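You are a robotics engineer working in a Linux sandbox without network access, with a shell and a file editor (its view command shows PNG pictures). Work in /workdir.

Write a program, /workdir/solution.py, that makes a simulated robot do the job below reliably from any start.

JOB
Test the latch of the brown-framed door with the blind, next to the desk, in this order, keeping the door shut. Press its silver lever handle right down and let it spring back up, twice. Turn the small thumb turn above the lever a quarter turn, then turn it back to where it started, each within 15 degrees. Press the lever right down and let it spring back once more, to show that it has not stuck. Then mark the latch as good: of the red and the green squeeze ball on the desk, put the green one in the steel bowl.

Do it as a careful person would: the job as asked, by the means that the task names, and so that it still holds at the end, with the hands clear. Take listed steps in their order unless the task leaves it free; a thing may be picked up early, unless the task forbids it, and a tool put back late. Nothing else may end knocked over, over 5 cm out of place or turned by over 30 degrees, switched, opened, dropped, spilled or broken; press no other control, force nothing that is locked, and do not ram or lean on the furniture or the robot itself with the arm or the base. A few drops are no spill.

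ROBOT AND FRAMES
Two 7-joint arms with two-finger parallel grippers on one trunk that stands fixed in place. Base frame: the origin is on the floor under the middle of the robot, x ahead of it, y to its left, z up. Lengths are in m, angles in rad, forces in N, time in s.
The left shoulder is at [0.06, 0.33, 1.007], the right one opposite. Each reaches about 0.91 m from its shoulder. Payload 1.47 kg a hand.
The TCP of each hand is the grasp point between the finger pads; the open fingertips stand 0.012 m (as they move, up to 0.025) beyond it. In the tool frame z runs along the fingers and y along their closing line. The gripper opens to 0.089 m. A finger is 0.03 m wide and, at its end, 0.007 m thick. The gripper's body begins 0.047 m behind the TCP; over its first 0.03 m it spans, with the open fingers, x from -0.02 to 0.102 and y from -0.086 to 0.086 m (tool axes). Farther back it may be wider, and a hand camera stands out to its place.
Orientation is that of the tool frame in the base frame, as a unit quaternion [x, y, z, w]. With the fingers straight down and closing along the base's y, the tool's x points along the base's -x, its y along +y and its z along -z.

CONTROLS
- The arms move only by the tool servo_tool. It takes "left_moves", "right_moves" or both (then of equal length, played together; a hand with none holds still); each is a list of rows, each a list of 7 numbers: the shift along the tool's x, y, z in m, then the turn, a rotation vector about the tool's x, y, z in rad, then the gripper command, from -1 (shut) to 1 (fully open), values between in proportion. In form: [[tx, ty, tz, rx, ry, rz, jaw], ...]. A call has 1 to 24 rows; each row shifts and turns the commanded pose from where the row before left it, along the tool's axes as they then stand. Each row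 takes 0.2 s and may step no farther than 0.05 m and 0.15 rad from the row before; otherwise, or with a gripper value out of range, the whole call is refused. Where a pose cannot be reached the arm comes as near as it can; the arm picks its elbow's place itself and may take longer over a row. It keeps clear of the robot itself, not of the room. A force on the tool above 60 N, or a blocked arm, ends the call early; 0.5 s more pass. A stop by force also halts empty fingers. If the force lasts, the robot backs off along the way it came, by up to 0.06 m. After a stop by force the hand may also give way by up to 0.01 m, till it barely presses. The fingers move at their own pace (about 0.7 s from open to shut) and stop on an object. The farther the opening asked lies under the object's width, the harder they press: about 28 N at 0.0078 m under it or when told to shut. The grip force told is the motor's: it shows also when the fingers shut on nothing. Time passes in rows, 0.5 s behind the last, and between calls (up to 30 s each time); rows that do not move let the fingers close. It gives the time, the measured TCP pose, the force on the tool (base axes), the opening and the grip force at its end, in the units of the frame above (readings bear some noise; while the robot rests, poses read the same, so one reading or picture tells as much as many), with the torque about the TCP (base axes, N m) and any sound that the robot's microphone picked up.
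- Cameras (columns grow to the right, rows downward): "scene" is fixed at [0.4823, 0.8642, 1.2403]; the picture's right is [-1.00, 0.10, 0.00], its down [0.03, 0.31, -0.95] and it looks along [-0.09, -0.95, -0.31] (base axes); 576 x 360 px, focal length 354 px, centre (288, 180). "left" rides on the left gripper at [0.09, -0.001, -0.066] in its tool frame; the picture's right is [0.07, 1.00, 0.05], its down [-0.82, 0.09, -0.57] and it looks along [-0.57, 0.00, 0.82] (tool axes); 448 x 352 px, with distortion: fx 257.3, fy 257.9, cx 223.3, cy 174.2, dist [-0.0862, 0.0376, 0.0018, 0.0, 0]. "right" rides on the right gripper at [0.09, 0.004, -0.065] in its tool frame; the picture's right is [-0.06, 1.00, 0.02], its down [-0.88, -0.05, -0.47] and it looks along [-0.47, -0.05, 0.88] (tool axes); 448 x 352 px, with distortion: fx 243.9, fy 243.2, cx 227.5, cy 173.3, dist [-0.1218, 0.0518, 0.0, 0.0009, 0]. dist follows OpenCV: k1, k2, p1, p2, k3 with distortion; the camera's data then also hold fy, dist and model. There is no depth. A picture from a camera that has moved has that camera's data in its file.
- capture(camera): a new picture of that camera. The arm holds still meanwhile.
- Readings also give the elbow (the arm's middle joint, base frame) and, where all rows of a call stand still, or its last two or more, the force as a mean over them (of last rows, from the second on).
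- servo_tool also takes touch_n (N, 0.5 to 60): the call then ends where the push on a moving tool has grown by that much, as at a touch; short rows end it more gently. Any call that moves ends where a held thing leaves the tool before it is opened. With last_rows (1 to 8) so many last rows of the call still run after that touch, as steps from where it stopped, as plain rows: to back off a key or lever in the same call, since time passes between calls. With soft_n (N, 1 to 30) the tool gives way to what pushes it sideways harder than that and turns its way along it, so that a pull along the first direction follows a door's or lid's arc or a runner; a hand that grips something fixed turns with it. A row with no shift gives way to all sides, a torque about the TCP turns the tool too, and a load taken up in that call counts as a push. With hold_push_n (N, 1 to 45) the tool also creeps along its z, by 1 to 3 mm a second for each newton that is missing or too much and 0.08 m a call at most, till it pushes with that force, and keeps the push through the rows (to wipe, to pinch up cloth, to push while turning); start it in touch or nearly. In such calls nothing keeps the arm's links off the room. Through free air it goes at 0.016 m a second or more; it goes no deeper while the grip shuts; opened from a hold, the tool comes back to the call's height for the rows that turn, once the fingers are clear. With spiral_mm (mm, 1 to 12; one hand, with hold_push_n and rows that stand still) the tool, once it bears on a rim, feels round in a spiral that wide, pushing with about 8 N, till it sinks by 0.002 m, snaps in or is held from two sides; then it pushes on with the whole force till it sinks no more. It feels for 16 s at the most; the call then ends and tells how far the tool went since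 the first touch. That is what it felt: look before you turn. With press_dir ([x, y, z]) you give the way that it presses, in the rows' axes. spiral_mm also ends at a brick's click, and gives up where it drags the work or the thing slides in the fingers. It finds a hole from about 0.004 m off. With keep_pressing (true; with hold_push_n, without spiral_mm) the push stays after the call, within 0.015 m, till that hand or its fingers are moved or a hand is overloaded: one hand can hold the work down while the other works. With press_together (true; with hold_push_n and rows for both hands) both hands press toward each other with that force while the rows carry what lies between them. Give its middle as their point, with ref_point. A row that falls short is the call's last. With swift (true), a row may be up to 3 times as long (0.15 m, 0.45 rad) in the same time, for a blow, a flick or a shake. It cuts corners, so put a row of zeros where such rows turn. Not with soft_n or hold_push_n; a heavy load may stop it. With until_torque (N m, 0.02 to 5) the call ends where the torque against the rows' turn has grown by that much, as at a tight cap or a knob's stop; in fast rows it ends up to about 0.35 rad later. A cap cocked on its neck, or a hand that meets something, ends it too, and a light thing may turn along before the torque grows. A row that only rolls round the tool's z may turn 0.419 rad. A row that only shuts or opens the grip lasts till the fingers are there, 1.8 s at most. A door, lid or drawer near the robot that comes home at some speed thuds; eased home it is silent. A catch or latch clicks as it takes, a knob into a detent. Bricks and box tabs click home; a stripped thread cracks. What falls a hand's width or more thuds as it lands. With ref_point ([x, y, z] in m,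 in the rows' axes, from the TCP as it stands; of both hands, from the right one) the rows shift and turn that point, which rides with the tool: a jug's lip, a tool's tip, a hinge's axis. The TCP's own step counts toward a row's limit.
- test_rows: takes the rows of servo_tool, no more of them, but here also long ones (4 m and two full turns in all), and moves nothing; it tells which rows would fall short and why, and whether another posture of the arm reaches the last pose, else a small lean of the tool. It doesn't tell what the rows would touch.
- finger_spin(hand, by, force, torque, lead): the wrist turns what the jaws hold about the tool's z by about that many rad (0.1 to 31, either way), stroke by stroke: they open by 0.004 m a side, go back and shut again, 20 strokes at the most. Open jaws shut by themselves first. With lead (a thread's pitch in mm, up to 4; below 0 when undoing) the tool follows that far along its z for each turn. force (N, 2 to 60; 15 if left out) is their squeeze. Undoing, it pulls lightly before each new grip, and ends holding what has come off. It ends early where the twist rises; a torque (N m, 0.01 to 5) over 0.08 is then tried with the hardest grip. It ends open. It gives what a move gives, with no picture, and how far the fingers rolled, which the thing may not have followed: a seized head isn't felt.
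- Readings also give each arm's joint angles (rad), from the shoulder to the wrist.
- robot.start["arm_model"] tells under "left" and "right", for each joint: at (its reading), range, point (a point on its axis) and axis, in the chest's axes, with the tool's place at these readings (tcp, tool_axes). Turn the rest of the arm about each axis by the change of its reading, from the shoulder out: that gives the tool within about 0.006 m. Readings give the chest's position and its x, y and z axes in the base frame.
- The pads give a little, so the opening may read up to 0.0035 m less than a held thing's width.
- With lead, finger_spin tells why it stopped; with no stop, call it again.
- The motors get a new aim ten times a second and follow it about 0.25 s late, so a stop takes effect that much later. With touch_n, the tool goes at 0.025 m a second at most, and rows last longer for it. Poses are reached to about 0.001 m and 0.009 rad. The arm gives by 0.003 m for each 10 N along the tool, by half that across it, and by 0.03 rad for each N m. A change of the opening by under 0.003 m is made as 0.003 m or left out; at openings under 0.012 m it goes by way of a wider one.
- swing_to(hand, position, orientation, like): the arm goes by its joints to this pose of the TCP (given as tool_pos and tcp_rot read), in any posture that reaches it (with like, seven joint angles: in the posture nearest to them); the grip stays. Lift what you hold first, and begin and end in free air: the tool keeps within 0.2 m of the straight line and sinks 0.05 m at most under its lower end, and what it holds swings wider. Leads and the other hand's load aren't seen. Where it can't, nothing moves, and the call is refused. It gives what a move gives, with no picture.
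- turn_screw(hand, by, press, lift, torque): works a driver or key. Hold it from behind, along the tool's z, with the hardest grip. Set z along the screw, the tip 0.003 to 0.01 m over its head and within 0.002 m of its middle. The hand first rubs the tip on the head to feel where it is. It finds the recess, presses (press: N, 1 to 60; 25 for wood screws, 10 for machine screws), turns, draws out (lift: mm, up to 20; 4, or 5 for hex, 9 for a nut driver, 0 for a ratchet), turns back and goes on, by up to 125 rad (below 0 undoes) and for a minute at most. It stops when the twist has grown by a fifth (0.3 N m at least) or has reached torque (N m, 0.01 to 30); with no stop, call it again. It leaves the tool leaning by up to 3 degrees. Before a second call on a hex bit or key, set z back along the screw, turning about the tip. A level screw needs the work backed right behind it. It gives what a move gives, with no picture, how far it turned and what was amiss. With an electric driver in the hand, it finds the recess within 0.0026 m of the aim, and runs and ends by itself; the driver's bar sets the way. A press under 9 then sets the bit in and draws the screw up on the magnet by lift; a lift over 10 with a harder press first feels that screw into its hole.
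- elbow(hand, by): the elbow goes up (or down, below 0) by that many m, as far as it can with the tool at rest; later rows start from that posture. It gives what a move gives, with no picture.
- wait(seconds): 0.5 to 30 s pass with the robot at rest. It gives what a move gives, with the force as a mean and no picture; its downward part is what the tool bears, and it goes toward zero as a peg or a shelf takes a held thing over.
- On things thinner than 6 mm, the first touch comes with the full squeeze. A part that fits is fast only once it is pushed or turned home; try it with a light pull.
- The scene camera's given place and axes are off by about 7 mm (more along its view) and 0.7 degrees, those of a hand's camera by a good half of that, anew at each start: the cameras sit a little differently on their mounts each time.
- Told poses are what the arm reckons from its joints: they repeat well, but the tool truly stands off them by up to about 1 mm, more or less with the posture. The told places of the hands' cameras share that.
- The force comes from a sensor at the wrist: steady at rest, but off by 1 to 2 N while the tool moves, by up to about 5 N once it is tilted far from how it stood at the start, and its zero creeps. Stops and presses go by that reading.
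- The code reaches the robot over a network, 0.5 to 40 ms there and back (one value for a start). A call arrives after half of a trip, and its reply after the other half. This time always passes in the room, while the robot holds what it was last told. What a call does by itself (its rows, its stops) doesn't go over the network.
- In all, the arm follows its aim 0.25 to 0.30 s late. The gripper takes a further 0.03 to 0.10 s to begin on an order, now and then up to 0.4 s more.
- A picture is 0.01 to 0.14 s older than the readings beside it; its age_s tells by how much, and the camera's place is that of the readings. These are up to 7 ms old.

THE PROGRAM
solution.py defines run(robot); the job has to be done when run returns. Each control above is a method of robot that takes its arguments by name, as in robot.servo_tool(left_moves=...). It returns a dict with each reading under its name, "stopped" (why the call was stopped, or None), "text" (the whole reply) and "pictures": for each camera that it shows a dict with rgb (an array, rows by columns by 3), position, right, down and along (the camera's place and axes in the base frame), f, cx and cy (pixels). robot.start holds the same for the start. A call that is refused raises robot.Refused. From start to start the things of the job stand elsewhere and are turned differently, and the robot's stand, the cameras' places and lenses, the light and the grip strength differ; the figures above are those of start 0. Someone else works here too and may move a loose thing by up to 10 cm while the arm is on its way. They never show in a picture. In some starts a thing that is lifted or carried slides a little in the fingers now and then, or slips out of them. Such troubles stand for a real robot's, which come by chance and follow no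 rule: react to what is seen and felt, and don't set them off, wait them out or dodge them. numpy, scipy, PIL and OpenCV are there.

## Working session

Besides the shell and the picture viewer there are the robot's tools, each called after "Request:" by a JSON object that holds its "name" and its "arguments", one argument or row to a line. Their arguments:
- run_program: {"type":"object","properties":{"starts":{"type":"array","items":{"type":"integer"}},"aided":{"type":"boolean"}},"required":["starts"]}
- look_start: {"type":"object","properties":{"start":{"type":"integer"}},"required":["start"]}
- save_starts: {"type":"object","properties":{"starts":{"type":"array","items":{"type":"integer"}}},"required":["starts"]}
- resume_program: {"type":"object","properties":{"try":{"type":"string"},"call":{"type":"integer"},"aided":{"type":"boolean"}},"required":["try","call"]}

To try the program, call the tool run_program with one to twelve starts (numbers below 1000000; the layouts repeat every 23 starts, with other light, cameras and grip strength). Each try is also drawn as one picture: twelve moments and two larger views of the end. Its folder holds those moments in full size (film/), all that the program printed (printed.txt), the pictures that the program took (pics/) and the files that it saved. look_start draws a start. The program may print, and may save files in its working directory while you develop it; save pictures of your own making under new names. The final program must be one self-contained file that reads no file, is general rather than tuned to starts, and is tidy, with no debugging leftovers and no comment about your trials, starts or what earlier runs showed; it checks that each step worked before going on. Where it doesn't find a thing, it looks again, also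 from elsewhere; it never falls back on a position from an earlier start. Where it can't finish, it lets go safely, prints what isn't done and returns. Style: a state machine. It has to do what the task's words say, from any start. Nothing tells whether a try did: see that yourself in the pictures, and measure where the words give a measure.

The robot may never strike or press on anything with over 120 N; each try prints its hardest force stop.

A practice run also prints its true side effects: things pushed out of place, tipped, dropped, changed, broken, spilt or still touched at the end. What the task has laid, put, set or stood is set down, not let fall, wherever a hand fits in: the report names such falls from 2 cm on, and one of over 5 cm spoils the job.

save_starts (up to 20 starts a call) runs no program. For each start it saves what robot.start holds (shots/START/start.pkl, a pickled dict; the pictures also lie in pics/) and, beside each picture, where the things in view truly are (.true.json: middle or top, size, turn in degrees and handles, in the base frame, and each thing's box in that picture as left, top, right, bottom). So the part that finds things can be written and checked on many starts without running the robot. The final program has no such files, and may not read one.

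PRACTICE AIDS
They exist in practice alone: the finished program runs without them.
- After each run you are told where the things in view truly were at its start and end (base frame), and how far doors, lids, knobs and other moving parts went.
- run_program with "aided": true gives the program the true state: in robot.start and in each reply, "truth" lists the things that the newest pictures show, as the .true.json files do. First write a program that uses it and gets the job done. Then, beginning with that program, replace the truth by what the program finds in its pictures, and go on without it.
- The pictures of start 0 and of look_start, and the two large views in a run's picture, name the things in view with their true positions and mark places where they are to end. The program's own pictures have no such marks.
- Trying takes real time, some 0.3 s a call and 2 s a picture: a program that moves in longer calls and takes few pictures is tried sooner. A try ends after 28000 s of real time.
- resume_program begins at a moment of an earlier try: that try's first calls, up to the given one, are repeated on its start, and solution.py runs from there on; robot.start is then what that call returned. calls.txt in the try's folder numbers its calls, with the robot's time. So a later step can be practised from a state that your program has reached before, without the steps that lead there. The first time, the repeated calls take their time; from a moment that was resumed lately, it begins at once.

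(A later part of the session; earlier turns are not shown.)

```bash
        """Hover, take the ball with room for the fingers, lift it, and go on to place it."""
        ways = []
        for roll, tilt in itertools.product(np.arange(-5, 7) * np.pi / 6, (0, 0.4)):
            pose = over_desk(self.body.arms[hand].points[0], self.ball.centre, tilt, roll)
            gap = hand_gap(pose, self.desk_distance, True)
            if gap > 0.002:
                cost = tilt + 0.08 * abs(roll) + 40 * max(0, 0.014 - gap)
                poses = [backed(pose, HOVER), pose, raised(pose, self.lift_height())]
                ways += [Way(cost + way.penalty, poses + way.poses) for way in self.placing_ways(hand, roll)]
        return [way for way in ways if all(self.body.arms[hand].may_reach(pose) for pose in way.poses)]

    def pick_ball(self):
        """Take the green ball from above, looking again on the way in case it has been moved."""
        ways = {hand: self.picking_ways(hand) for hand in HANDS}
        left = self.merit("left", ways["left"])
        self.hand = hand = "left" if left > 1.3 or left > self.merit("right", ways["right"]) - 0.15 else "right"
        body = self.body
        body.grip(hand, FULL_OPENING)
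        poses = self.reach(hand, ways[hand])
        axes, self.over_bowl = poses[1][1], poses[3]
        for back in (0.06, 0):
            seen = sight_ball(body.look(hand), GREEN)
            if seen is None or level_distance(at_height(seen, self.ball.centre[2]), self.ball.centre) > 0.02:
                raise Trouble("the green ball is no longer where it was")
            self.ball = self.ball._replace(centre=at_height(seen, self.ball.centre[2]))
            print("ball", self.ball, seen.origin + seen.direction * seen.ratio * self.ball.size)  #DEV
            pose = backed((self.ball.centre, axes), BALL_DEPTH + back)
            if body.push(hand, [pose], 0.025, touch_n=6):
                raise Trouble("the hand met something on its way down to the ball")
        body.grip(hand, 2 * self.ball.size - 0.014)
        print("grip", body.read(hand, "opening"), body.read(hand, "grip_force"), body.read(hand, "contact_force"))  #DEV
        if not self.has_ball():
            body.grip(hand, FULL_OPENING)
            raise Trouble("the fingers did not get hold of the ball")
        self.holding = "ball"
        body.shift(hand, self.lift_height() * UP, 0.08)
        return State.CARRY_BALL

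    def has_ball(self):
        return self.body.read(self.hand, "grip_force") > 1.5 and self.body.read(self.hand, "opening") > 0.02

    def carry_ball(self):
        """Bring the ball over the bowl and see from there that the bowl is still under it."""
        body, hand = self.body, self.hand
        if self.over_bowl is None:
            ways = [way for roll in np.arange(-3, 5) * np.pi / 4 for way in self.placing_ways(hand, roll)]
            self.over_bowl = self.reach(hand, [Way(way.penalty, way.poses[::-1]) for way in ways])[1]
        over, self.over_bowl = self.over_bowl, None
        body.move(hand, [over])
        if not self.has_ball():
            raise Trouble("the ball has left the fingers")
        radii = self.bowl.size + np.arange(-0.008, 0.009, 0.002)
        view = body.look(hand)
        seen = sight_bowl(view, self.bowl.centre, 0.03, radii, needed=0.22)
        print("bowl", view.score, seen and at_height(seen, self.bowl.centre[2]), seen and seen.origin + seen.direction * seen.ratio * self.bowl.size)  #DEV
        if seen is None:
            raise Trouble("the bowl is no longer where it was")
        centre = at_height(seen, self.bowl.centre[2])
        body.shift(hand, centre - self.bowl.centre)
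        self.bowl = self.bowl._replace(centre=centre)
        return State.SET_BALL_DOWN

    def lower_ball(self):
        """Go down until the ball rests on something, and give the height of that over the desk."""
        body, hand = self.body, self.hand

        def height():
            return backed(body.pose(hand), -BALL_DEPTH)[0][2] - self.ball.size - self.desk

        body.push(hand, [raised(body.aim[hand], -height() - 0.008)], 0.02, touch_n=3)
        print("lowered", height(), body.readings["stopped"], body.read(hand, "contact_force"))  #DEV
        return height()

    def release_ball(self):
        self.body.grip(self.hand, 2 * self.ball.size + 0.009)
        self.holding = None

    def put_ball_back(self):
        """Set the ball down where it was taken from."""
        position, axes = self.body.pose(self.hand)
        self.body.push(self.hand, [(np.append(self.ball.centre[:2], position[2]), axes)])
        self.lower_ball()
        self.release_ball()

    def set_ball_down(self):
        over = self.body.aim[self.hand]
        if self.lower_ball() > 0.024:
            raise Trouble("the ball met something above the bowl's floor")
        self.release_ball()
        self.body.move(self.hand, [over, backed(over, 0.08)], 0.06)
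        return State.CHECK_BALL

    def check_ball(self):
        """With the hand drawn back, see that the ball lies within the rim."""
        self.body.grip(self.hand, FULL_OPENING)
        view = self.body.look(self.hand)
        ball, bowl = sight_ball(view, GREEN), sight_bowl(view, self.bowl.centre, 0.04, needed=0.3)
        if ball is None or bowl is None:
            raise Trouble("the ball and the bowl are not both in view")
        off = level_distance(at_height(ball, self.ball.centre[2] + 0.005), at_height(bowl, self.bowl.centre[2]))
        if off > self.bowl.size - 0.7 * self.ball.size:
            raise Trouble("the ball does not lie in the bowl")
        print(f"The ball lies {1000 * off:.0f} mm from the middle of the bowl.")
        return State.DONE


def run(robot):
    Job(robot).run()
E
python3 - <<'E'
s=open('parts/30_latch.py').read().replace('measure_latch','fit_latch');open('parts/30_latch.py','w').write(s)
s=open('parts/20_view.py').read().replace('''def locate(''','''def at_height(sighting, z):
    return sighting.origin + sighting.direction * (z - sighting.origin[2]) / min(sighting.direction[2], -0.01)


def locate(''');open('parts/20_view.py','w').write(s)
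s=open('parts/10_arm.py').read().replace('''    def random(self''','''    def may_reach(self, pose):
        """A quick test that the wrist is not too far from the shoulder."""
        x, y, z = pose[1].T @ (pose[0] - self.points[0])
        wrist = self.tool_axes.T @ (self.tcp - self.points[5])
        length = np.linalg.norm(np.diff(self.points[[0, 3, 5]], axis=0), axis=1).sum()
        return np.hypot(np.hypot(x, y) - np.hypot(*wrist[:2]), z - wrist[2]) < length

    def random(self''');open('parts/10_arm.py','w').write(s)
s=open('parts/70_job.py').read().replace("self.blade = self.blade_home = self.lever_rest = None","self.blade = self.blade_home = None").replace("self.ball = self.red_ball = self.bowl = None","self.ball = self.red_ball = self.bowl = self.over_bowl = None");open('parts/70_job.py','w').write(s)
E
cat > build.sh <<'E'
#!/bin/bash
cd /workdir/dev
if [ "$1" = final ]; then cat parts/*.py | grep -v '#DEV' | sed 's/Refused as e:/Refused:/' > ../solution.py; else cat parts/*.py > ../solution.py; fi
python3 -m py_compile ../solution.py && wc -l ../solution.py; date
E
chmod +x build.sh
cat > fake.py <<'E'
# kinematic stand-in for the robot, to exercise the planning offline
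from common import *
load(globals())
class Fake:
    class Refused(Exception): pass
    def __init__(s,st):
        s.start=st;s.arms={h:Arm(h,st) for h in HANDS};s.q={h:np.array(st[h+'_joint angles']) for h in HANDS};s.n=0;s.trav=0
    def rd(s):
        r={'stopped':None,'t':s.n,'text':''}
        for h in HANDS:
            p,R=s.arms[h].tool(s.q[h][None]);r[h+'_tool_pos']=p[0];r[h+'_tcp_rot']=Rotation.from_matrix(R[0]).as_quat();r[h+'_joint angles']=s.q[h]
        return r
    def swing_to(s,hand,position,orientation,like): s.trav+=np.linalg.norm(s.q[hand]-like);s.q[hand]=np.array(like);s.n+=1;return s.rd()
    def servo_tool(s,**k):
        for h in HANDS:
            if h+'_moves' in k:
                p,R=(a[0] for a in s.arms[h].tool(s.q[h][None]))
                for r in k[h+'_moves']:
                    p=p+R@r[:3];R=R@Rotation.from_rotvec(r[3:6]).as_matrix();s.q[h]=s.arms[h].solve(p,R,s.q[h][None])[0][0]
        return s.rd()
def trial(s,jit=None):
    st,T=shot(s)
    L=T['courtyard door lever'];n=unit(L['axis']);P=np.array(L['pivot']);U=np.array(T['courtyard door thumb turn']['pivot']);u=np.cross(n,UP)
    B=T['steel finger bath bowl'];G=T['green squeeze ball'];g=np.array(G['centre']);k=(np.array(L['handles'][0])-P)@u/.066
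    d=np.zeros(3) if jit is None else jit
    r=Fake(st);j=Job(r);out=[];t0=time.time()
    def mark(tag): out.append(f'{tag}:{r.n}');r.n=0
    for eye,yaw in LOOKOUTS[:2]:
        eye=np.array(eye);j.body.look=lambda h:1
        if not j.look_from('left',eye,(eye+.6*heading(yaw))*[1,1,0]+1.05*UP): out.append('NOLOOK')
    mark('look')
    la=j.latch=Latch(U+.02*n+d,np.arctan2(n[1],n[0]),(U-P)[2],.074*k);j.desk=B['foot_top_z'][0]+d[2]
    tasks=latch_view_ways(la),lever_ways(la),thumb_ways(la,0,QUARTER)
    m={h:[round(float(j.merit(h,w)),2) for w in tasks] for h in HANDS};h=j.hand=max(m,key=lambda h:min(m[h]));out.append(f'{h} {m[h]}')
    try:
        p=j.reach(h,tasks[0]);j.body.move(h,p);mark('view')
        for i in (1,1,2,1):
            p=j.reach(h,tasks[i]);j.body.move(h,p+p[::-1]);mark('?LT'[i])
        j.leave_door();mark('leave')
        j.ball=Thing(g+d,G['top_z']-g[2]);j.bowl=Thing(np.array([*B['centre'][:2],B['foot_top_z'][1]])+d,B['size'][0]/2);j.red_ball=Thing(g+d-.155*u,.03)
        tg=(j.ball.centre+j.bowl.centre)/2;away=unit((tg-j.body.arms['left'].points[0])*[1,1,0])
        for b,l,up in DESK_LOOKOUTS[:2]:
            if not j.look_from('left',tg-b*away+l*np.cross(UP,away)+up*UP,tg): out.append('NOLOOK')
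        mark('desk')
        ways={h:j.picking_ways(h) for h in HANDS};left=j.merit('left',ways['left'])
        h='left' if left>1.3 or left>j.merit('right',ways['right'])-.15 else 'right'
        p=j.reach(h,ways[h]);j.body.move(h,p);mark(f'{left:.2f} {h} tilt {np.arccos(-p[1][1][2,2]):.2f} {np.arccos(-p[4][1][2,2]):.2f} xz {p[4][1][2,0]:.2f}')
    except Trouble as e: out.append('TROUBLE '+str(e))
    return f'{s} '+' '.join(out)+f' {time.time()-t0:.0f}s'
if __name__=='__main__':
    import io,contextlib
    for s in map(int,sys.argv[1:]):
        with contextlib.redirect_stdout(io.StringIO()): o=trial(s)
        print(o,flush=True)
E
export OMP_NUM_THREADS=1 OPENBLAS_NUM_THREADS=1; (timeout 550 python3 fake.py $(seq 0 9) > f1.txt 2>&1 &  timeout 550 python3 fake.py $(seq 10 19) > f2.txt 2>&1; wait); cat f1.txt f2.txt
```

```text
0 look:6 left [1.67, 1.3, 1.66] view:11 L:3 L:1 T:1 L:1 leave:2 desk:9 1.88 left tilt 0.00 0.00 xz 0.00:3 10s
1 look:8 left [1.73, 1.5, 1.73] view:8 L:5 L:1 T:3 L:1 leave:2 desk:9 1.88 left tilt 0.00 0.00 xz 0.00:2 12s
2 look:9 right [1.61, 1.13, 1.57] view:7 L:3 L:1 T:4 L:2 leave:1 desk:7 0.82 right tilt 0.00 0.65 xz -0.61:6 14s
3 look:9 left [1.87, 1.65, 1.85] view:8 L:2 L:1 T:2 L:2 leave:2 desk:9 1.66 left tilt 0.00 0.00 xz 0.00:9 10s
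4 look:5 left [1.68, 1.19, 1.66] view:10 L:2 L:2 T:2 L:3 leave:2 desk:8 1.44 left tilt 0.00 0.25 xz -0.21:3 15s
5 look:6 left [1.67, 1.58, 1.67] view:10 L:1 L:1 T:2 L:2 leave:1 desk:8 1.81 left tilt 0.00 0.00 xz 0.00:2 10s
6 look:5 left [1.69, 1.2, 1.68] view:10 L:2 L:3 T:2 L:3 leave:4 desk:9 1.86 left tilt 0.00 0.00 xz 0.00:2 13s
7 look:6 right [1.71, 1.68, 1.76] view:6 L:6 L:1 T:1 L:1 leave:1 desk:8 1.40 left tilt 0.00 0.45 xz -0.43:4 5s
8 look:5 right [1.73, 1.68, 1.76] view:4 L:4 L:1 T:2 L:2 leave:1 desk:9 1.39 left tilt 0.00 0.45 xz -0.43:6 4s
9 look:6 right [1.73, 1.59, 1.7] view:7 L:1 L:1 T:2 L:2 leave:1 desk:8 1.45 left tilt 0.00 0.45 xz -0.43:3 7s
10 look:9 left [1.77, 1.68, 1.76] view:7 L:1 L:1 T:1 L:1 leave:1 desk:13 1.75 left tilt 0.00 0.00 xz 0.00:4 8s
11 look:6 right [1.28, 1.08, 1.06] view:6 L:3 L:1 T:8 L:1 leave:2 desk:4 1.71 left tilt 0.00 0.00 xz 0.00:4 13s
12 look:4 right [1.58, 1.31, 1.7] view:7 L:1 L:1 T:2 L:2 leave:1 desk:5 1.54 left tilt 0.00 0.25 xz -0.25:7 13s
13 look:5 right [1.63, 1.2, 1.69] view:7 L:2 L:1 T:2 L:2 leave:1 desk:5 1.95 left tilt 0.00 0.00 xz 0.00:1 8s
14 look:7 right [1.8, 1.78, 1.77] view:5 L:1 L:1 T:1 L:1 leave:1 desk:4 1.73 left tilt 0.00 0.25 xz -0.25:2 4s
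15 look:4 right [1.8, 1.77, 1.69] view:5 L:1 L:1 T:1 L:1 leave:1 desk:5 1.75 left tilt 0.00 0.00 xz 0.00:3 6s
16 look:9 left [1.73, 1.22, 1.62] view:6 L:3 L:2 T:15 TROUBLE the left arm has no free way to its next place 105s
17 look:8 right [1.72, 1.76, 1.73] view:7 L:1 L:1 T:1 L:1 leave:1 desk:7 1.68 left tilt 0.00 0.25 xz -0.25:3 10s
18 look:5 left [1.7, 1.53, 1.57] view:10 L:2 L:1 T:2 L:2 leave:1 desk:10 1.85 left tilt 0.00 0.00 xz 0.00:3 9s
19 look:8 left [1.83, 1.76, 1.83] view:5 L:1 L:1 T:1 L:1 leave:1 desk:7 1.38 left tilt 0.00 0.45 xz -0.43:5 6s
```

```bash
cd /workdir/dev && wc -l parts/* && cat build.sh && cat parts/00_head.py parts/10_arm.py
```

```text
   68 parts/00_head.py
  265 parts/10_arm.py
   86 parts/20_view.py
  181 parts/30_latch.py
   68 parts/40_desk.py
   91 parts/50_body.py
   78 parts/60_ways.py
  514 parts/70_job.py
 1351 total
#!/bin/bash
cd /workdir/dev
if [ "$1" = final ]; then cat parts/*.py | grep -v '#DEV' | sed 's/Refused as e:/Refused:/' > ../solution.py; else cat parts/*.py > ../solution.py; fi
python3 -m py_compile ../solution.py && wc -l ../solution.py; date
"""Test the door latch (lever twice, thumb turn there and back, lever once), then put the green ball in the bowl."""

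import copy
import enum
import functools
import itertools
from collections import namedtuple

import cv2
import numpy as np
from scipy import ndimage, optimize, signal
from scipy.spatial.transform import Rotation

HANDS = ("left", "right")
UP = np.array([0.0, 0.0, 1.0])
FULL_OPENING = 0.089
FINGER_TIP = 0.025         # how far nearly shut fingers reach beyond the TCP
FINGER_HALF_WIDTH = 0.015
FINGER_THICKNESS = 0.007


class Trouble(Exception):
    """A step did not work."""


# ---------------------------------------------------------------- geometry

def unit(v):
    v = np.asarray(v, float)
    return v / np.linalg.norm(v, axis=-1, keepdims=True)


def turn(axis, angle):
    return Rotation.from_rotvec(unit(axis) * angle).as_matrix()


def rotvec(matrix):
    return Rotation.from_matrix(matrix).as_rotvec()


def heading(yaw):
    return np.array([np.cos(yaw), np.sin(yaw), 0.0])


def axes_from(z, x_hint):
    """Rotation matrix with the given z axis and its x axis as near to x_hint as can be."""
    z = unit(z)
    y = unit(np.cross(z, x_hint))
    return np.column_stack([np.cross(y, z), y, z])


def in_steps(poses, shift, angle):
    """The poses after the first, with enough between them that no step is longer than shift or angle."""
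    for (p0, r0), (p1, r1) in zip(poses, poses[1:]):
        twist = rotvec(r0.T @ r1)
        count = int(max(np.linalg.norm(p1 - p0) / shift, np.linalg.norm(twist) / angle)) + 1
        for part in np.arange(1, count + 1) / count:
            yield p0 + part * (p1 - p0), r0 @ Rotation.from_rotvec(part * twist).as_matrix()


def level_distance(a, b):
    return np.linalg.norm((a - b)[..., :2], axis=-1)


def other(hand):
    return HANDS[1 - HANDS.index(hand)]


# ---------------------------------------------------------------- arm model and planning

# Capsules round the right arm's links with all joints at zero: link, ends (from the shoulder), radius.
LINK_CAPSULES = [
    (0, (0, 0, -0.25), (0, 0, 0), 0.048),
    (1, (0, 0, 0), (0, 0.09, 0), 0.048),
    (2, (0, 0.095, 0), (0, 0.085, 0.115), 0.043),
    (2, (0, 0.08, 0.115), (0, 0, 0.115), 0.047),
    (2, (0, 0, 0.115), (0, 0, 0.2), 0.047),
    (3, (0, 0, 0.2), (0.0525, 0, 0.293), 0.046),
    (3, (0.0525, 0.005, 0.293), (0.0525, -0.08, 0.293), 0.046),
    (4, (0.0525, -0.085, 0.293), (-0.025, -0.075, 0.385), 0.041),
    (4, (-0.025, -0.07, 0.385), (-0.025, 0, 0.385), 0.044),
    (4, (-0.025, 0, 0.385), (-0.025, 0, 0.48), 0.042),
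    (5, (-0.025, 0, 0.48), (-0.025, -0.05, 0.55), 0.039),
    (5, (-0.025, -0.05, 0.55), (-0.025, -0.05, 0.6355), 0.041),
    (6, (-0.025, 0, 0.6355), (-0.101, 0, 0.63), 0.042),
    (6, (-0.101, 0, 0.63), (-0.101, 0, 0.72), 0.042),
]
# Capsules round the hand, in the tool frame: body, camera, plug, knuckles and open fingers.
HAND_CAPSULES = [
    ((0, 0, -0.15), (0, 0, -0.085), 0.045),
    ((0.04, 0, -0.11), (0.092, 0, -0.07), 0.022),
    ((-0.045, 0, -0.115), (-0.045, 0, -0.09), 0.02),
    ((0, 0.066, -0.065), (0, -0.066, -0.065), 0.021),
    ((0, 0.046, -0.035), (0, 0.046, 0), 0.016),
    ((0, -0.046, -0.035), (0, -0.046, 0), 0.016),
    ((0, 0, -0.02), (0, 0, 0.01), 0.016),
]
# The robot's mast and head, and the plate that carries the arms, in the base frame.
TRUNK_CAPSULES = [((-0.085, 0, 0.74), (-0.085, 0, 1.5), 0.035), ((-0.1, 0, 1.55), (-0.02, 0, 1.53), 0.075)]
TRUNK_PLATE = (np.array([0.01, 0.0, 0.37]), np.array([0.155, 0.46, 0.37]))


def beads(a, b, radius):
    """Centres of spheres that fill a capsule."""
    count = int(np.ceil(np.linalg.norm(np.subtract(b, a)) / radius)) + 1
    return np.linspace(a, b, max(count, 2))


def box_distance(points, centre, half):
    d = np.abs(points - centre) - half
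    return np.linalg.norm(np.maximum(d, 0), axis=-1) + np.minimum(d.max(-1), 0)


def sphere_distance(points, centres, radii):
    """Distance of each point from the nearest of the spheres."""
    squared = (points ** 2).sum(-1)[..., None] + (centres ** 2).sum(-1) - 2 * points @ centres.T
    return (np.sqrt(np.maximum(squared, 0)) - radii).min(-1)


class Arm:
    """Kinematics and a sphere model of one arm. Joint angles come as arrays of shape (n, 7)."""

    def __init__(self, hand, start):
        model = start["arm_model"][hand]
        chest = np.array(start["chest position"])
        self.hand = hand
        self.low, self.high = np.array(model["range"]).T
        self.axes, self.points = unit(model["axis"]), np.array(model["point"]) + chest
        rot, shift = (a[0] for a in self.frames(-np.array([model["at"]])))
        self.axes = np.einsum("kij,kj->ki", rot[:7], self.axes)
        self.points = np.einsum("kij,kj->ki", rot[:7], self.points) + shift[:7]
        self.tcp = rot[7] @ (np.array(model["tcp"]) + chest) + shift[7]
        self.tool_axes = Rotation.from_matrix(rot[7] @ np.array(model["tool_axes"]).T).as_matrix()

        mirror = np.array([1, -1 if hand == "left" else 1, 1])
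        spheres = [(link, self.points[0] + c * mirror, r) for link, a, b, r in LINK_CAPSULES for c in beads(a, b, r)]
        spheres += [(7, self.tcp + self.tool_axes @ c, r) for a, b, r in HAND_CAPSULES for c in beads(a, b, r)]
        self.link, self.centres, self.radii = (np.array(column) for column in zip(*spheres))

    def frames(self, q):
        rot, shift = np.tile(np.eye(3), (len(q), 8, 1, 1)), np.zeros((len(q), 8, 3))
        for j, (axis, point) in enumerate(zip(self.axes, self.points)):
            k = np.cross(np.eye(3), axis)
            step = np.eye(3) + np.sin(q[:, j, None, None]) * k + (1 - np.cos(q[:, j, None, None])) * (k @ k)
            rot[:, j + 1] = rot[:, j] @ step
            shift[:, j + 1] = shift[:, j] + (rot[:, j] - rot[:, j + 1]) @ point
        return rot, shift

    def tool(self, q):
        rot, shift = self.frames(q)
        return rot[:, 7] @ self.tcp + shift[:, 7], rot[:, 7] @ self.tool_axes

    def spheres(self, q):
        rot, shift = self.frames(q)
        return np.einsum("nsij,sj->nsi", rot[:, self.link], self.centres) + shift[:, self.link]

    def jacobian(self, q):
        """Tool position, tool axes and the Jacobian, in which a radian counts as 0.25 m."""
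        rot, shift = self.frames(q)
        tcp = rot[:, 7] @ self.tcp + shift[:, 7]
        axes = np.einsum("nkij,kj->nki", rot[:, :7], self.axes)
        points = np.einsum("nkij,kj->nki", rot[:, :7], self.points) + shift[:, :7]
        columns = np.concatenate([np.cross(axes, tcp[:, None] - points), 0.25 * axes], axis=2)
        return tcp, rot[:, 7] @ self.tool_axes, columns.transpose(0, 2, 1)

    def solve(self, position, axes, seeds, steps=40):
        """Joint angles near each seed that give the pose, and which of them do reach it."""
        q = np.array(seeds, float)
        for _ in range(steps):
            tcp, rot, jac = self.jacobian(q)
            error = np.hstack([position - tcp, 0.25 * rotvec(axes @ rot.transpose(0, 2, 1))])
            reached = np.linalg.norm(error, axis=1) < 1e-3
            if reached.all():
                break
            gram = jac @ jac.transpose(0, 2, 1) + 2e-4 * np.eye(6)
            step = np.einsum("nij,ni->nj", jac, np.linalg.solve(gram, error[..., None])[..., 0])
            step /= np.maximum(1, np.abs(step).max(1, keepdims=True) / 0.5)
            q = np.clip(q + step, self.low + 0.03, self.high - 0.03)
        return q, reached

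    def may_reach(self, pose):
        """A quick test that the wrist is not too far from the shoulder."""
        x, y, z = pose[1].T @ (pose[0] - self.points[0])
        wrist = self.tool_axes.T @ (self.tcp - self.points[5])
        length = np.linalg.norm(np.diff(self.points[[0, 3, 5]], axis=0), axis=1).sum()
        return np.hypot(np.hypot(x, y) - np.hypot(*wrist[:2]), z - wrist[2]) < length

    def random(self, rng, count):
        return rng.uniform(self.low + 0.15, self.high - 0.15, (count, 7))

    def ease(self, q):
        """From 0 at a joint's end or a singular posture to 1 well away from both."""
        to_limit = np.minimum(q - self.low, self.high - q).min(1)
        agility = np.linalg.svd(self.jacobian(q)[2], compute_uv=False)[:, -1]
        return np.minimum(1, np.minimum(to_limit / 0.4, agility / 0.07))

    def self_clearance(self, centres):
        gaps = []
        for near, far in ((self.link <= 3, self.link >= 6), (self.link <= 1, self.link == 5)):
            gaps.append(self._least_gap(centres, near, far))
        gaps.append(self._least_gap(centres, (self.link == 4) | (self.link == 5), self.link == 7) + 0.015)
        return np.min(gaps, axis=0)

    def _least_gap(self, centres, first, second):
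        distance = np.linalg.norm(centres[:, first, None] - centres[:, None, second], axis=-1)
        return (distance - self.radii[first, None] - self.radii[second]).min((1, 2))


# One way to do a step: how much less it is liked, and its tool poses, of which the first is in free air.
Way = namedtuple("Way", "penalty poses")
Plan = namedtuple("Plan", "merit postures poses")


class Planner:
    """Postures and joint paths for one arm that keep off the robot and off the given obstacles.

    An obstacle is a function that gives the distance of points from it.
    """

    def __init__(self, arm, obstacles, rng):
        self.arm, self.obstacles, self.rng = arm, obstacles, rng
        trunk = [(c, r) for a, b, r in TRUNK_CAPSULES for c in beads(a, b, r)]
        self.trunk = [np.array(column) for column in zip(*trunk)]

    def gaps(self, q, at_work=False):
        """The free room round each moving sphere. A hand at work may come as near to things as it must."""
        centres = self.arm.spheres(q)
        room = np.min([obstacle(centres) for obstacle in self.obstacles], axis=0)
        if at_work:
            room[:, self.arm.link == 7] = np.inf
        trunk = np.minimum(sphere_distance(centres, *self.trunk), box_distance(centres, *TRUNK_PLATE))
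        gaps = (np.minimum(room, trunk) - self.arm.radii)[:, self.arm.link > 0]
        return np.column_stack([gaps, self.arm.self_clearance(centres) + 0.01])

    def plans(self, ways, now):
        """Plans for any of the ways, best first: roomy, easy for the joints and near the present posture."""
        plans = []
        for way in sorted(ways, key=lambda way: way.penalty):
            if plans and plans[0].merit > 1.9 - way.penalty:
                break
            seeds = np.vstack([now, now + self.rng.normal(0, 0.5, (40, 7)), self.arm.random(self.rng, 110)])
            found = self._follow(way, seeds, now)
            if found:
                seeds = np.repeat([plan.postures[0] for plan in found[:4]], 10, axis=0)
                found += self._follow(way, seeds + self.rng.normal(0, 0.25, seeds.shape), now)[:1]
            plans = sorted(plans + found, key=lambda plan: -plan.merit)
        return plans

    def _follow(self, way, seeds, now):
        """The best plans that begin near the seeds and get through all of the way's poses."""
        q, reached = self.arm.solve(*way.poses[0], seeds)
        tracks = q[reached][:, None]
        for pose in in_steps(way.poses, 0.08, 0.42):
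            if not len(tracks):
                break
            q, reached = self.arm.solve(*pose, tracks[:, -1], 10)
            smooth = np.abs(q - tracks[:, -1]).max(1) < 0.9
            tracks = np.concatenate([tracks, q[:, None]], axis=1)[reached & smooth]
        if not len(tracks):
            return []
        q = tracks.reshape(-1, 7)
        gap = np.minimum(self.gaps(tracks[:, 0]).min(1) + 0.01, self.gaps(q, True).reshape(len(tracks), -1).min(1))
        ease = self.arm.ease(q).reshape(len(tracks), -1).min(1)
        merit = np.minimum(gap / 0.055, 1) + ease - 0.06 * np.linalg.norm(tracks[:, 0] - now, axis=1) - way.penalty
        usable = [i for i in np.argsort(-merit) if gap[i] > 0.018 and ease[i] > 0.15]
        return [Plan(merit[i], tracks[i], way.poses) for i in usable[:6]]

    def aside(self, now):
        """Postures near the present one with room all round, best first."""
        spread = self.rng.uniform(0.1, 0.9, (3000, 1))
        q = np.clip(now + spread * self.rng.normal(size=(3000, 7)), self.arm.low + 0.3, self.arm.high - 0.3)
        gap = np.concatenate([self.gaps(part).min(1) for part in np.split(q, 20)])
        merit = np.minimum(gap / 0.06, 1) + 0.3 * self.arm.ease(q) - 0.12 * np.linalg.norm(q - now, axis=1)
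        return q[np.argsort(-merit)[:4]]

    def path(self, start, goal):
        """Corners of a free joint path, or None. A part that starts or ends close to something may not go closer."""
        ends = np.array([start, goal])
        end_gaps = self.gaps(ends)

        def free_part(a, b, margin):
            q = np.linspace(a, b, int(np.abs(b - a).max() / 0.04) + 2)
            from_ends = np.linalg.norm(q[:, None] - ends, axis=-1)[..., None]
            needed = np.minimum(margin, (end_gaps - 0.004 + 0.02 * from_ends).min(1))
            blocked = np.flatnonzero((self.gaps(q) < needed).any(1))
            return (q[max(blocked[0] - 3, 0)], False) if len(blocked) else (b, True)

        for margin in (0.045, 0.03, 0.018):
            test = functools.partial(free_part, margin=margin)
            corners = self._connect(start, goal, test)
            if corners:
                return self._shorten(corners, test)
        return None

    def _connect(self, start, goal, free_part):
        """Two random trees that grow toward each other."""
        if free_part(start, goal)[1]:
            return [start, goal]
        trees = [[[start]], [[goal]]]

        def grow(tree, target, reach):
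            branch = tree[int(np.argmin(np.linalg.norm([b[-1] - target for b in tree], axis=1)))]
            way = target - branch[-1]
            tip, arrived = free_part(branch[-1], branch[-1] + way * min(1, reach / (np.linalg.norm(way) + 1e-9)))
            if arrived or np.abs(tip - branch[-1]).max() > 0.03:
                tree.append(branch + [tip])
                return tree[-1], arrived
            return branch, False

        for attempt in range(400):
            side = attempt % 2
            target = start + self.rng.uniform() * (goal - start) + self.rng.normal(0, 0.4 + attempt / 300, 7)
            mine, _ = grow(trees[side], np.clip(target, self.arm.low + 0.15, self.arm.high - 0.15), 1.0)
            theirs, joined = grow(trees[1 - side], mine[-1], np.inf)
            if joined:
                corners = mine + theirs[-2::-1]
                return corners[::-1] if side else corners
        return None

    def _shorten(self, corners, free_part):
        for _ in range(4):
            i = 0
            while i < len(corners) - 2:
                if free_part(corners[i], corners[i + 2])[1]:
                    del corners[i + 1]
                    continue
                nearer = 0.7 * corners[i + 1] + 0.15 * (corners[i] + corners[i + 2])
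                if free_part(corners[i], nearer)[1] and free_part(nearer, corners[i + 2])[1]:
                    corners[i + 1] = nearer
                i += 1
        return corners
```

```bash
cd /workdir/dev && cat parts/20_view.py parts/30_latch.py parts/40_desk.py
```

```text
# ---------------------------------------------------------------- pictures

class View:
    """One picture with its camera. Points are in the base frame, pixels are (column, row)."""

    def __init__(self, picture):
        self.rgb = np.asarray(picture["rgb"], np.float32)
        self.grey = cv2.GaussianBlur(self.rgb[..., 1:].mean(2), (0, 0), 0.7)
        self.position = np.array(picture["position"], float)
        self.axes = np.column_stack([picture["right"], picture["down"], picture["along"]])
        self.focal = np.array([picture["f"], picture.get("fy", picture["f"])])
        self.centre = np.array([picture["cx"], picture["cy"]]) - 0.5
        self.dist = np.array(picture.get("dist", np.zeros(5)), float)

    def _distort(self, xy):
        k1, k2, p1, p2, k3 = self.dist
        x, y = xy[..., 0], xy[..., 1]
        r2 = np.minimum(x * x + y * y, 2.0)
        radial = 1 + r2 * (k1 + r2 * (k2 + r2 * k3))
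        return np.stack([x * radial + 2 * p1 * x * y + p2 * (r2 + 2 * x * x),
                         y * radial + p1 * (r2 + 2 * y * y) + 2 * p2 * x * y], axis=-1)

    def project(self, points):
        local = (points - self.position) @ self.axes
        xy = np.where(local[..., 2:] > 0.01, local[..., :2] / np.maximum(local[..., 2:], 0.01), 4.0)
        return self._distort(np.clip(xy, -4, 4)) * self.focal + self.centre

    def rays(self, pixels):
        seen = (np.asarray(pixels, float) - self.centre) / self.focal
        xy = seen.copy()
        for _ in range(10):
            xy += seen - self._distort(xy)
        return unit(np.concatenate([xy, np.ones_like(xy[..., :1])], axis=-1) @ self.axes.T)

    def sample(self, points, image=None, outside=np.nan):
        """The grey value, or that of another image of this view, where the points appear."""
        pixels = self.project(points)
        image = self.grey if image is None else image
        return ndimage.map_coordinates(image, [pixels[..., 1], pixels[..., 0]], order=1, cval=outside)

    def remounted(self, correction):
        """This view with its camera shifted and turned (six numbers, in the camera's own axes)."""
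        view = copy.copy(self)
        view.position = self.position + self.axes @ correction[:3]
        view.axes = self.axes @ Rotation.from_rotvec(correction[3:]).as_matrix()
        return view


# A thing as one camera sees it: it lies at origin + direction * ratio * size.
Sighting = namedtuple("Sighting", "origin direction ratio")
Thing = namedtuple("Thing", "centre size")


def sighting_of(view, centre, size):
    return Sighting(view.position, unit(centre - view.position), np.linalg.norm(centre - view.position) / size)


def at_height(sighting, z):
    return sighting.origin + sighting.direction * (z - sighting.origin[2]) / min(sighting.direction[2], -0.01)


def locate(sightings, size, size_spread=0.15):
    """The thing that best explains the sightings, given its rough size, and the worst misfit in spreads."""
    rows, targets = [np.array([[0, 0, 0, 1 / (size * size_spread)]])], [[1 / size_spread]]
    for origin, direction, ratio in sightings:
        along = np.outer(direction, direction)
        weight = (np.eye(3) - along) / (0.002 + 0.01 * ratio * size) + along / (0.06 * ratio * size)
        rows.append(weight @ np.column_stack([np.eye(3), -ratio * direction]))
        targets.append(weight @ origin)
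    rows, targets = np.vstack(rows), np.concatenate(targets)
    solution = np.linalg.lstsq(rows, targets, rcond=None)[0]
    return Thing(solution[:3], solution[3]), np.abs(rows @ solution - targets).max()


def triangulate(sightings, size):
    """The thing on which most sightings agree, from directions far enough apart, or None."""
    sightings = [s for s in sightings if s is not None][-8:]
    for count in range(len(sightings), 1, -1):
        fits = [locate(group, size) for group in itertools.combinations(sightings, count)
                if min(a.direction @ b.direction for a in group for b in group) < np.cos(0.15)]
        thing, misfit = min(fits, key=lambda fit: fit[1], default=(None, np.inf))
        if misfit < 2.5:
            return thing
    return None


# ---------------------------------------------------------------- seeing the latch

ROSE_SPACING = 0.07                 # rough distance between the two round plates, refined from the pictures
ROSE_RADII = np.array([0.34, 0.41])  # of the thumb turn's plate and the lever's, as parts of the latch's size


class Latch:
    """The door's fittings: centre is the face of the thumb turn's plate, yaw the way into the door."""

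    def __init__(self, centre, yaw, spacing, size):
        self.centre, self.yaw, self.spacing, self.size = np.array(centre), yaw, spacing, size
        self.inward = heading(yaw)
        self.right = np.cross(self.inward, UP)
        self.blade_front = self.centre - 0.37 * size * self.inward
        self.lever_pivot = self.centre - spacing * UP - 0.76 * size * self.inward
        self.lever_length = 1.7 * size
        self.lever_radius = 0.12 * size

    def spoke(self, angle):
        """Directions in the door's plane, clockwise from its right."""
        return np.multiply.outer(np.cos(angle), self.right) - np.multiply.outer(np.sin(angle), UP)


def bright_spots(view, count=30):
    """Pixel and radius of the spots that stand out most from a darker ground."""
    image = np.log(view.grey + 5)
    radii = 3.5 * 1.3 ** np.arange(10)
    stack = []
    for radius in radii:
        smooth = cv2.GaussianBlur(image, (0, 0), 0.35 * radius)
        around = [ndimage.shift(smooth, np.round(1.6 * radius * heading(a)[:2]), order=0, mode="nearest")
                  for a in np.arange(10) * np.pi / 5]
        stack.append(cv2.GaussianBlur(image, (0, 0), 0.55 * radius) - np.sort(around, axis=0)[3:8].mean(0))
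    stack = np.array(stack)
    peaks = np.argwhere((stack == ndimage.maximum_filter(stack, (3, 7, 7))) & (stack > 0.1))
    peaks = peaks[np.argsort(-stack[tuple(peaks.T)])[:count]]
    return [(np.array([column, row]), radii[level]) for level, row, column in peaks]


def rose_contrast(view, poses):
    """For rows (x, y, z, yaw): how clearly two bright plates stand there, one over the other, on a dark stile."""
    ring = np.array([heading(a)[:2] for a in (np.arange(12) + 0.5) * np.pi / 6])
    plates = [((0, 0), ROSE_RADII[0]), ((0, -1), ROSE_RADII[1])]
    stile = [(side, height) for side in (-0.3, 0.3) for height in (-2.6, -2.2, -1.8, 0.6, 0.8, 1.0)]
    pattern = np.array([middle + part * radius * ring for part in (0.75, 1.3) for middle, radius in plates] + [stile])
    right = np.column_stack([np.sin(poses[:, 3]), -np.cos(poses[:, 3]), np.zeros(len(poses))])
    offsets = pattern[..., :1] * right[:, None, None] + pattern[..., 1:] * UP
    values = np.log(view.sample(poses[:, None, None, :3] + ROSE_SPACING * offsets) + 5)
    bright = np.sort(np.nan_to_num(values[:, :2], nan=2.0), axis=2)[..., :6].mean(2)
    dark = np.sort(np.nan_to_num(values[:, 2:], nan=5.0), axis=2)[..., 4:11].mean(2)
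    return bright.min(1) - dark.max(1)


def sight_latch(view):
    """Where a picture shows the thumb turn's plate, or None."""
    rng = np.random.default_rng(0)
    best, best_score = None, 0.25
    for pixel, radius in bright_spots(view):
        ray = view.rays(pixel)
        across = axes_from(ray, UP + 1e-3)
        for drop in (0, 1):
            distance = view.focal[0] * ROSE_RADII[drop] * ROSE_SPACING / radius
            pose = np.append(view.position + distance * ray + drop * ROSE_SPACING * UP, np.arctan2(ray[1], ray[0]))
            facing = pose[3]
            for spread, needed in ((1.0, -0.1), (0.5, 0.05), (0.25, 0.15), (0.12, 0.15)):
                shifts = rng.normal(0, spread, (150, 3)) * [0.006, 0.006, 0.25 * distance] @ across.T
                poses = np.vstack([pose, pose + np.column_stack([shifts, rng.normal(0, 0.6 * spread, 150)])])
                poses[:, 3] = np.clip(poses[:, 3], facing - 1.1, facing + 1.1)
                scores = rose_contrast(view, poses)
                pose, score = poses[scores.argmax()], scores.max()
                if score < needed:
                    break
            if score > best_score:
                best, best_score = pose, score
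    view.score = best_score  #DEV
    return None if best is None else sighting_of(view, best[:3], ROSE_SPACING)


def door_yaw(views, centre):
    """The way into the door, from the level edges on it (slats, rails, lever), or None if too few show."""
    yaws = np.radians(np.arange(-110, 70, 0.25))
    inward = np.array([heading(yaw) for yaw in yaws])
    right = np.cross(inward, UP)
    votes = np.zeros(len(yaws))
    for view in views:
        image = np.clip(110 * np.log(view.grey / 25 + 1), 0, 255)
        image = np.clip(128 + 3 * (image - cv2.GaussianBlur(image, (0, 0), 6)), 0, 255).astype(np.uint8)
        lines = cv2.createLineSegmentDetector().detect(image)[0]
        if lines is None:
            continue
        ends = lines.reshape(-1, 2, 2)
        length = np.linalg.norm(ends[:, 0] - ends[:, 1], axis=1)[:, None]
        a, b = view.rays(ends[:, 0]), view.rays(ends[:, 1])
        normal, middle = unit(np.cross(a, b)), unit(a + b)
        distance = inward @ (centre - view.position) / np.maximum(middle @ inward.T, 1e-3)
        sideways = right @ (view.position - centre) + distance * (middle @ right.T)
        height = view.position[2] + distance * middle[:, 2:]
        on_door = (distance > 0) & (sideways > 0) & (sideways < 0.6) & (height > -0.1) & (length > 15)
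        skew = (normal @ right.T) / np.sqrt(1.01 - (middle @ right.T) ** 2)
        telling = np.minimum(1, 3 * np.abs(middle[:, 2:])) * (np.abs(normal[:, 2:]) > 0.05)
        votes += (on_door * telling * length * np.exp(-0.5 * (skew / 0.015) ** 2)).sum(0)
    door_yaw.votes = votes  #DEV
    return yaws[votes.argmax()] if votes.max() > 150 else None


def trace_roses(view, latch, height_ratio, reach):
    """Rays (camera axes) to the rims of the two plates, looked for near where the latch has them."""
    angles = np.arange(48) * np.pi / 24
    parts = np.linspace(1 - reach, 1 + reach, 41)
    spokes = latch.spoke(angles) * [1, 1, height_ratio]
    rims = []
    for plate, radius in enumerate(ROSE_RADII * latch.size):
        points = latch.centre - plate * latch.spacing * UP + radius * parts[:, None] * spokes[:, None]
        values = view.sample(points)
        ceiling = np.median(np.nan_to_num(values[:, :8]))
        fall = np.nan_to_num(-ndimage.gaussian_filter1d(np.minimum(values, 1.2 * ceiling), 1.5, axis=1, order=1))
        at = fall.argmax(1)
        good = (at > 1) & (at < 39) & (values[:, -1] < 0.75 * ceiling) & (fall.max(1) > 0.4 * np.median(fall.max(1)))
        rims.append(unit(points[good, at[good]] - view.position) @ view.axes)
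    return rims


def fit_latch(views, rough):
    """Fit the latch to one hand's close views, together with the error in that camera's mounting.

    Gives the latch and the camera's correction, or None if the plates do not fit the pictures.
    """
    def misfit(x, rims, yaw):
        latch, errors = Latch(x[:3], *x[3:6]), []
        for view, pair in zip(views, rims):
            view = view.remounted(x[7:])
            for plate, local in enumerate(pair):
                rays = local @ view.axes.T
                distance = (latch.centre - view.position) @ latch.inward / (rays @ latch.inward)
                offset = view.position + distance[:, None] * rays - latch.centre + plate * latch.spacing * UP
                radius = np.hypot(offset @ latch.right, offset[:, 2] / x[6])
                errors.append((radius - ROSE_RADII[plate] * latch.size) * view.focal[0] / distance)
        pixels = np.concatenate(errors)
        softened = np.sign(pixels) * np.sqrt(np.log1p((pixels / 0.7) ** 2)) * 0.5
        priors = [(x[3] - yaw) / 0.005, (x[4] / x[5] - 1) / 0.1, (x[6] - 1) / 0.08, *x[7:10] / 0.003, *x[10:] / 0.005]
        return np.concatenate([softened, priors]), pixels

    x = np.array([*rough.centre, rough.yaw, rough.spacing, rough.size, 1, 0, 0, 0, 0, 0, 0])
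    for reach in (0.45, 0.35, 0.25, 0.18, 0.18):
        corrected = [view.remounted(x[7:]) for view in views]
        yaw = door_yaw(corrected, x[:3])
        if yaw is None or abs(yaw - rough.yaw) > 0.15:
            yaw = rough.yaw
        rims = [trace_roses(view, Latch(x[:3], *x[3:6]), x[6], reach) for view in corrected]
        x = optimize.least_squares(lambda x: misfit(x, rims, yaw)[0], x, x_scale=0.01, max_nfev=30).x
    fitting = np.abs(misfit(x, rims, yaw)[1]) < 1.0
    fit_latch.info = (x, fitting.sum() / len(views), len(fitting) / len(views), rims)  #DEV
    if fitting.sum() < 30 * len(views) or not 0.6 < x[5] / ROSE_SPACING < 1.4:
        return None
    return Latch(x[:3], *x[3:6]), x[7:]


def bar_angle(views, latch, centre, span, half_width, angles):
    """Of the angles (clockwise from the door's right), the one along which a bar's long edges run."""
    along = np.linspace(*span, 21)[:, None, None] * latch.spoke(angles)[:, None, None]
    across = np.linspace(-half_width, half_width, 31)[:, None] * latch.spoke(angles + np.pi / 2)[:, None, None]
    scores = np.zeros(len(angles))
    for view in views:
        slope = np.nan_to_num(np.diff(np.log(view.sample(centre + along + across) + 20), axis=2))
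        scores += (np.median(slope, axis=1) ** 2).sum(1)
    bar_angle.scores = scores  #DEV
    return angles[ndimage.gaussian_filter1d(scores, 1.5).argmax()]


def blade_angle(views, latch):
    """How far the thumb turn's blade stands clockwise from upright."""
    half = 0.2 * latch.size
    return bar_angle(views, latch, latch.blade_front, (-half, half), half / 2, np.radians(np.arange(45, 225))) - np.pi / 2


def lever_angle(view, latch):
    """How far the lever hangs below level, judged where it passes in front of the dark stile."""
    span = (0.3 * latch.size, 0.7 * latch.size)
    return bar_angle([view], latch, latch.lever_pivot, span, 1.7 * latch.lever_radius, np.radians(np.arange(-20, 60)))


# ---------------------------------------------------------------- seeing the balls and the bowl

RED, GREEN = 0, 1
BALL_RADIUS, BOWL_RADIUS, BOWL_HEIGHT = 0.03, 0.063, 0.053  # rough sizes, refined from the pictures


def colourfulness(view, channel):
    """How far one colour channel stands above the other two, from about 0 for grey to 1."""
    rgb = cv2.GaussianBlur(view.rgb, (0, 0), 0.8)
    return (rgb[..., channel] - np.delete(rgb, channel, axis=2).max(2)) / (rgb[..., channel] + 25)


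def sight_ball(view, channel):
    """Where a picture shows the red or the green ball, or None. Part of its outline may be hidden."""
    strength = colourfulness(view, channel)
    peak = ndimage.minimum_filter(strength, 7).max()
    if peak < (0.4 if channel == RED else 0.2):
        return None
    mask = cv2.morphologyEx((strength > 0.5 * peak).astype(np.uint8), cv2.MORPH_OPEN, np.ones((5, 5)))
    outline = max(cv2.findContours(mask, cv2.RETR_EXTERNAL, cv2.CHAIN_APPROX_NONE)[0], key=cv2.contourArea)[:, 0]
    outline = outline[((outline > 1) & (outline < np.array(mask.shape[::-1]) - 2)).all(1)]
    if len(outline) < 30:
        return None
    rays = view.rays(outline)
    trios = rays[np.random.default_rng(0).integers(len(rays), size=(200, 3))]
    axes = np.cross(trios[:, 1] - trios[:, 0], trios[:, 2] - trios[:, 0]) + 1e-12
    axes = unit(axes) * np.sign(axes @ rays[0])[:, None]
    radii = np.arccos(np.clip((axes * trios[:, 0]).sum(1), -1, 1))[:, None]
    tolerance = 0.04 * np.linalg.norm(rays.std(0)) + 0.7 / view.focal[0]
    on_cone = (np.abs(np.arccos(np.clip(axes @ rays.T, -1, 1)) - radii) < tolerance) & (radii < 0.5)
    rays = rays[on_cone[on_cone.sum(1).argmax()]]
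    if len(rays) < 25:
        return None
    cone = np.linalg.lstsq(rays, np.ones(len(rays)), rcond=None)[0]
    angle = np.arccos(min(1 / np.linalg.norm(cone), 1 - 1e-6))
    if len(rays) < 2.2 * angle * view.focal[0]:
        return None
    return Sighting(view.position, unit(cone), 1 / np.sin(angle))


def sight_bowl(view, near, reach, radii=np.arange(0.048, 0.08, 0.002), needed=0.45):
    """Where a picture shows the bowl's rim, within reach of a point at about the rim's height, or None."""
    cell, border = 0.002, 50
    steps = cell * np.arange(-int(reach / cell) - border, int(reach / cell) + border + 1)
    plane = near + np.stack(np.broadcast_arrays(steps[:, None], steps, 0.0), axis=-1)
    coloured = np.maximum(colourfulness(view, RED), colourfulness(view, GREEN)) > 0.2
    hidden = view.sample(plane, cv2.dilate(coloured.astype(np.float32), np.ones((7, 7))), outside=1.0)
    image = np.log(view.sample(plane, outside=0.0) + 20)
    slope = ndimage.gaussian_filter(image, 0.8, order=(1, 0)) + 1j * ndimage.gaussian_filter(image, 0.8, order=(0, 1))
    edges = slope ** 2 / (np.abs(slope) ** 2 + 0.03 ** 2) * (ndimage.maximum_filter(hidden, 5) < 0.5)

    offset = np.add.outer(np.arange(-border, border + 1), 1j * np.arange(-border, border + 1)) + 1e-9
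    scores = []
    for radius in radii:
        ring = np.exp(-0.5 * ((np.abs(offset) - radius / cell) / 0.6) ** 2)
        kernel = ring * np.conj(offset / np.abs(offset)) ** 2 / ring.sum()
        scores.append(signal.fftconvolve(edges, kernel, "same").real)
    scores = np.array(scores) * (box_distance(plane * [1, 1, 0], *TRUNK_PLATE) > 0.05)
    scores *= np.linalg.norm(plane - near, axis=-1) < reach
    view.score = scores.max()  #DEV
    if scores.max() < needed:
        return None
    top = ndimage.label(scores > 0.85 * scores.max())[0]
    level, row, column = np.nonzero(top == top.flat[scores.argmax()])
    weights = scores[level, row, column] - 0.85 * scores.max()
    return sighting_of(view, np.average(plane[row, column], 0, weights), np.average(radii[level], 0, weights))
```

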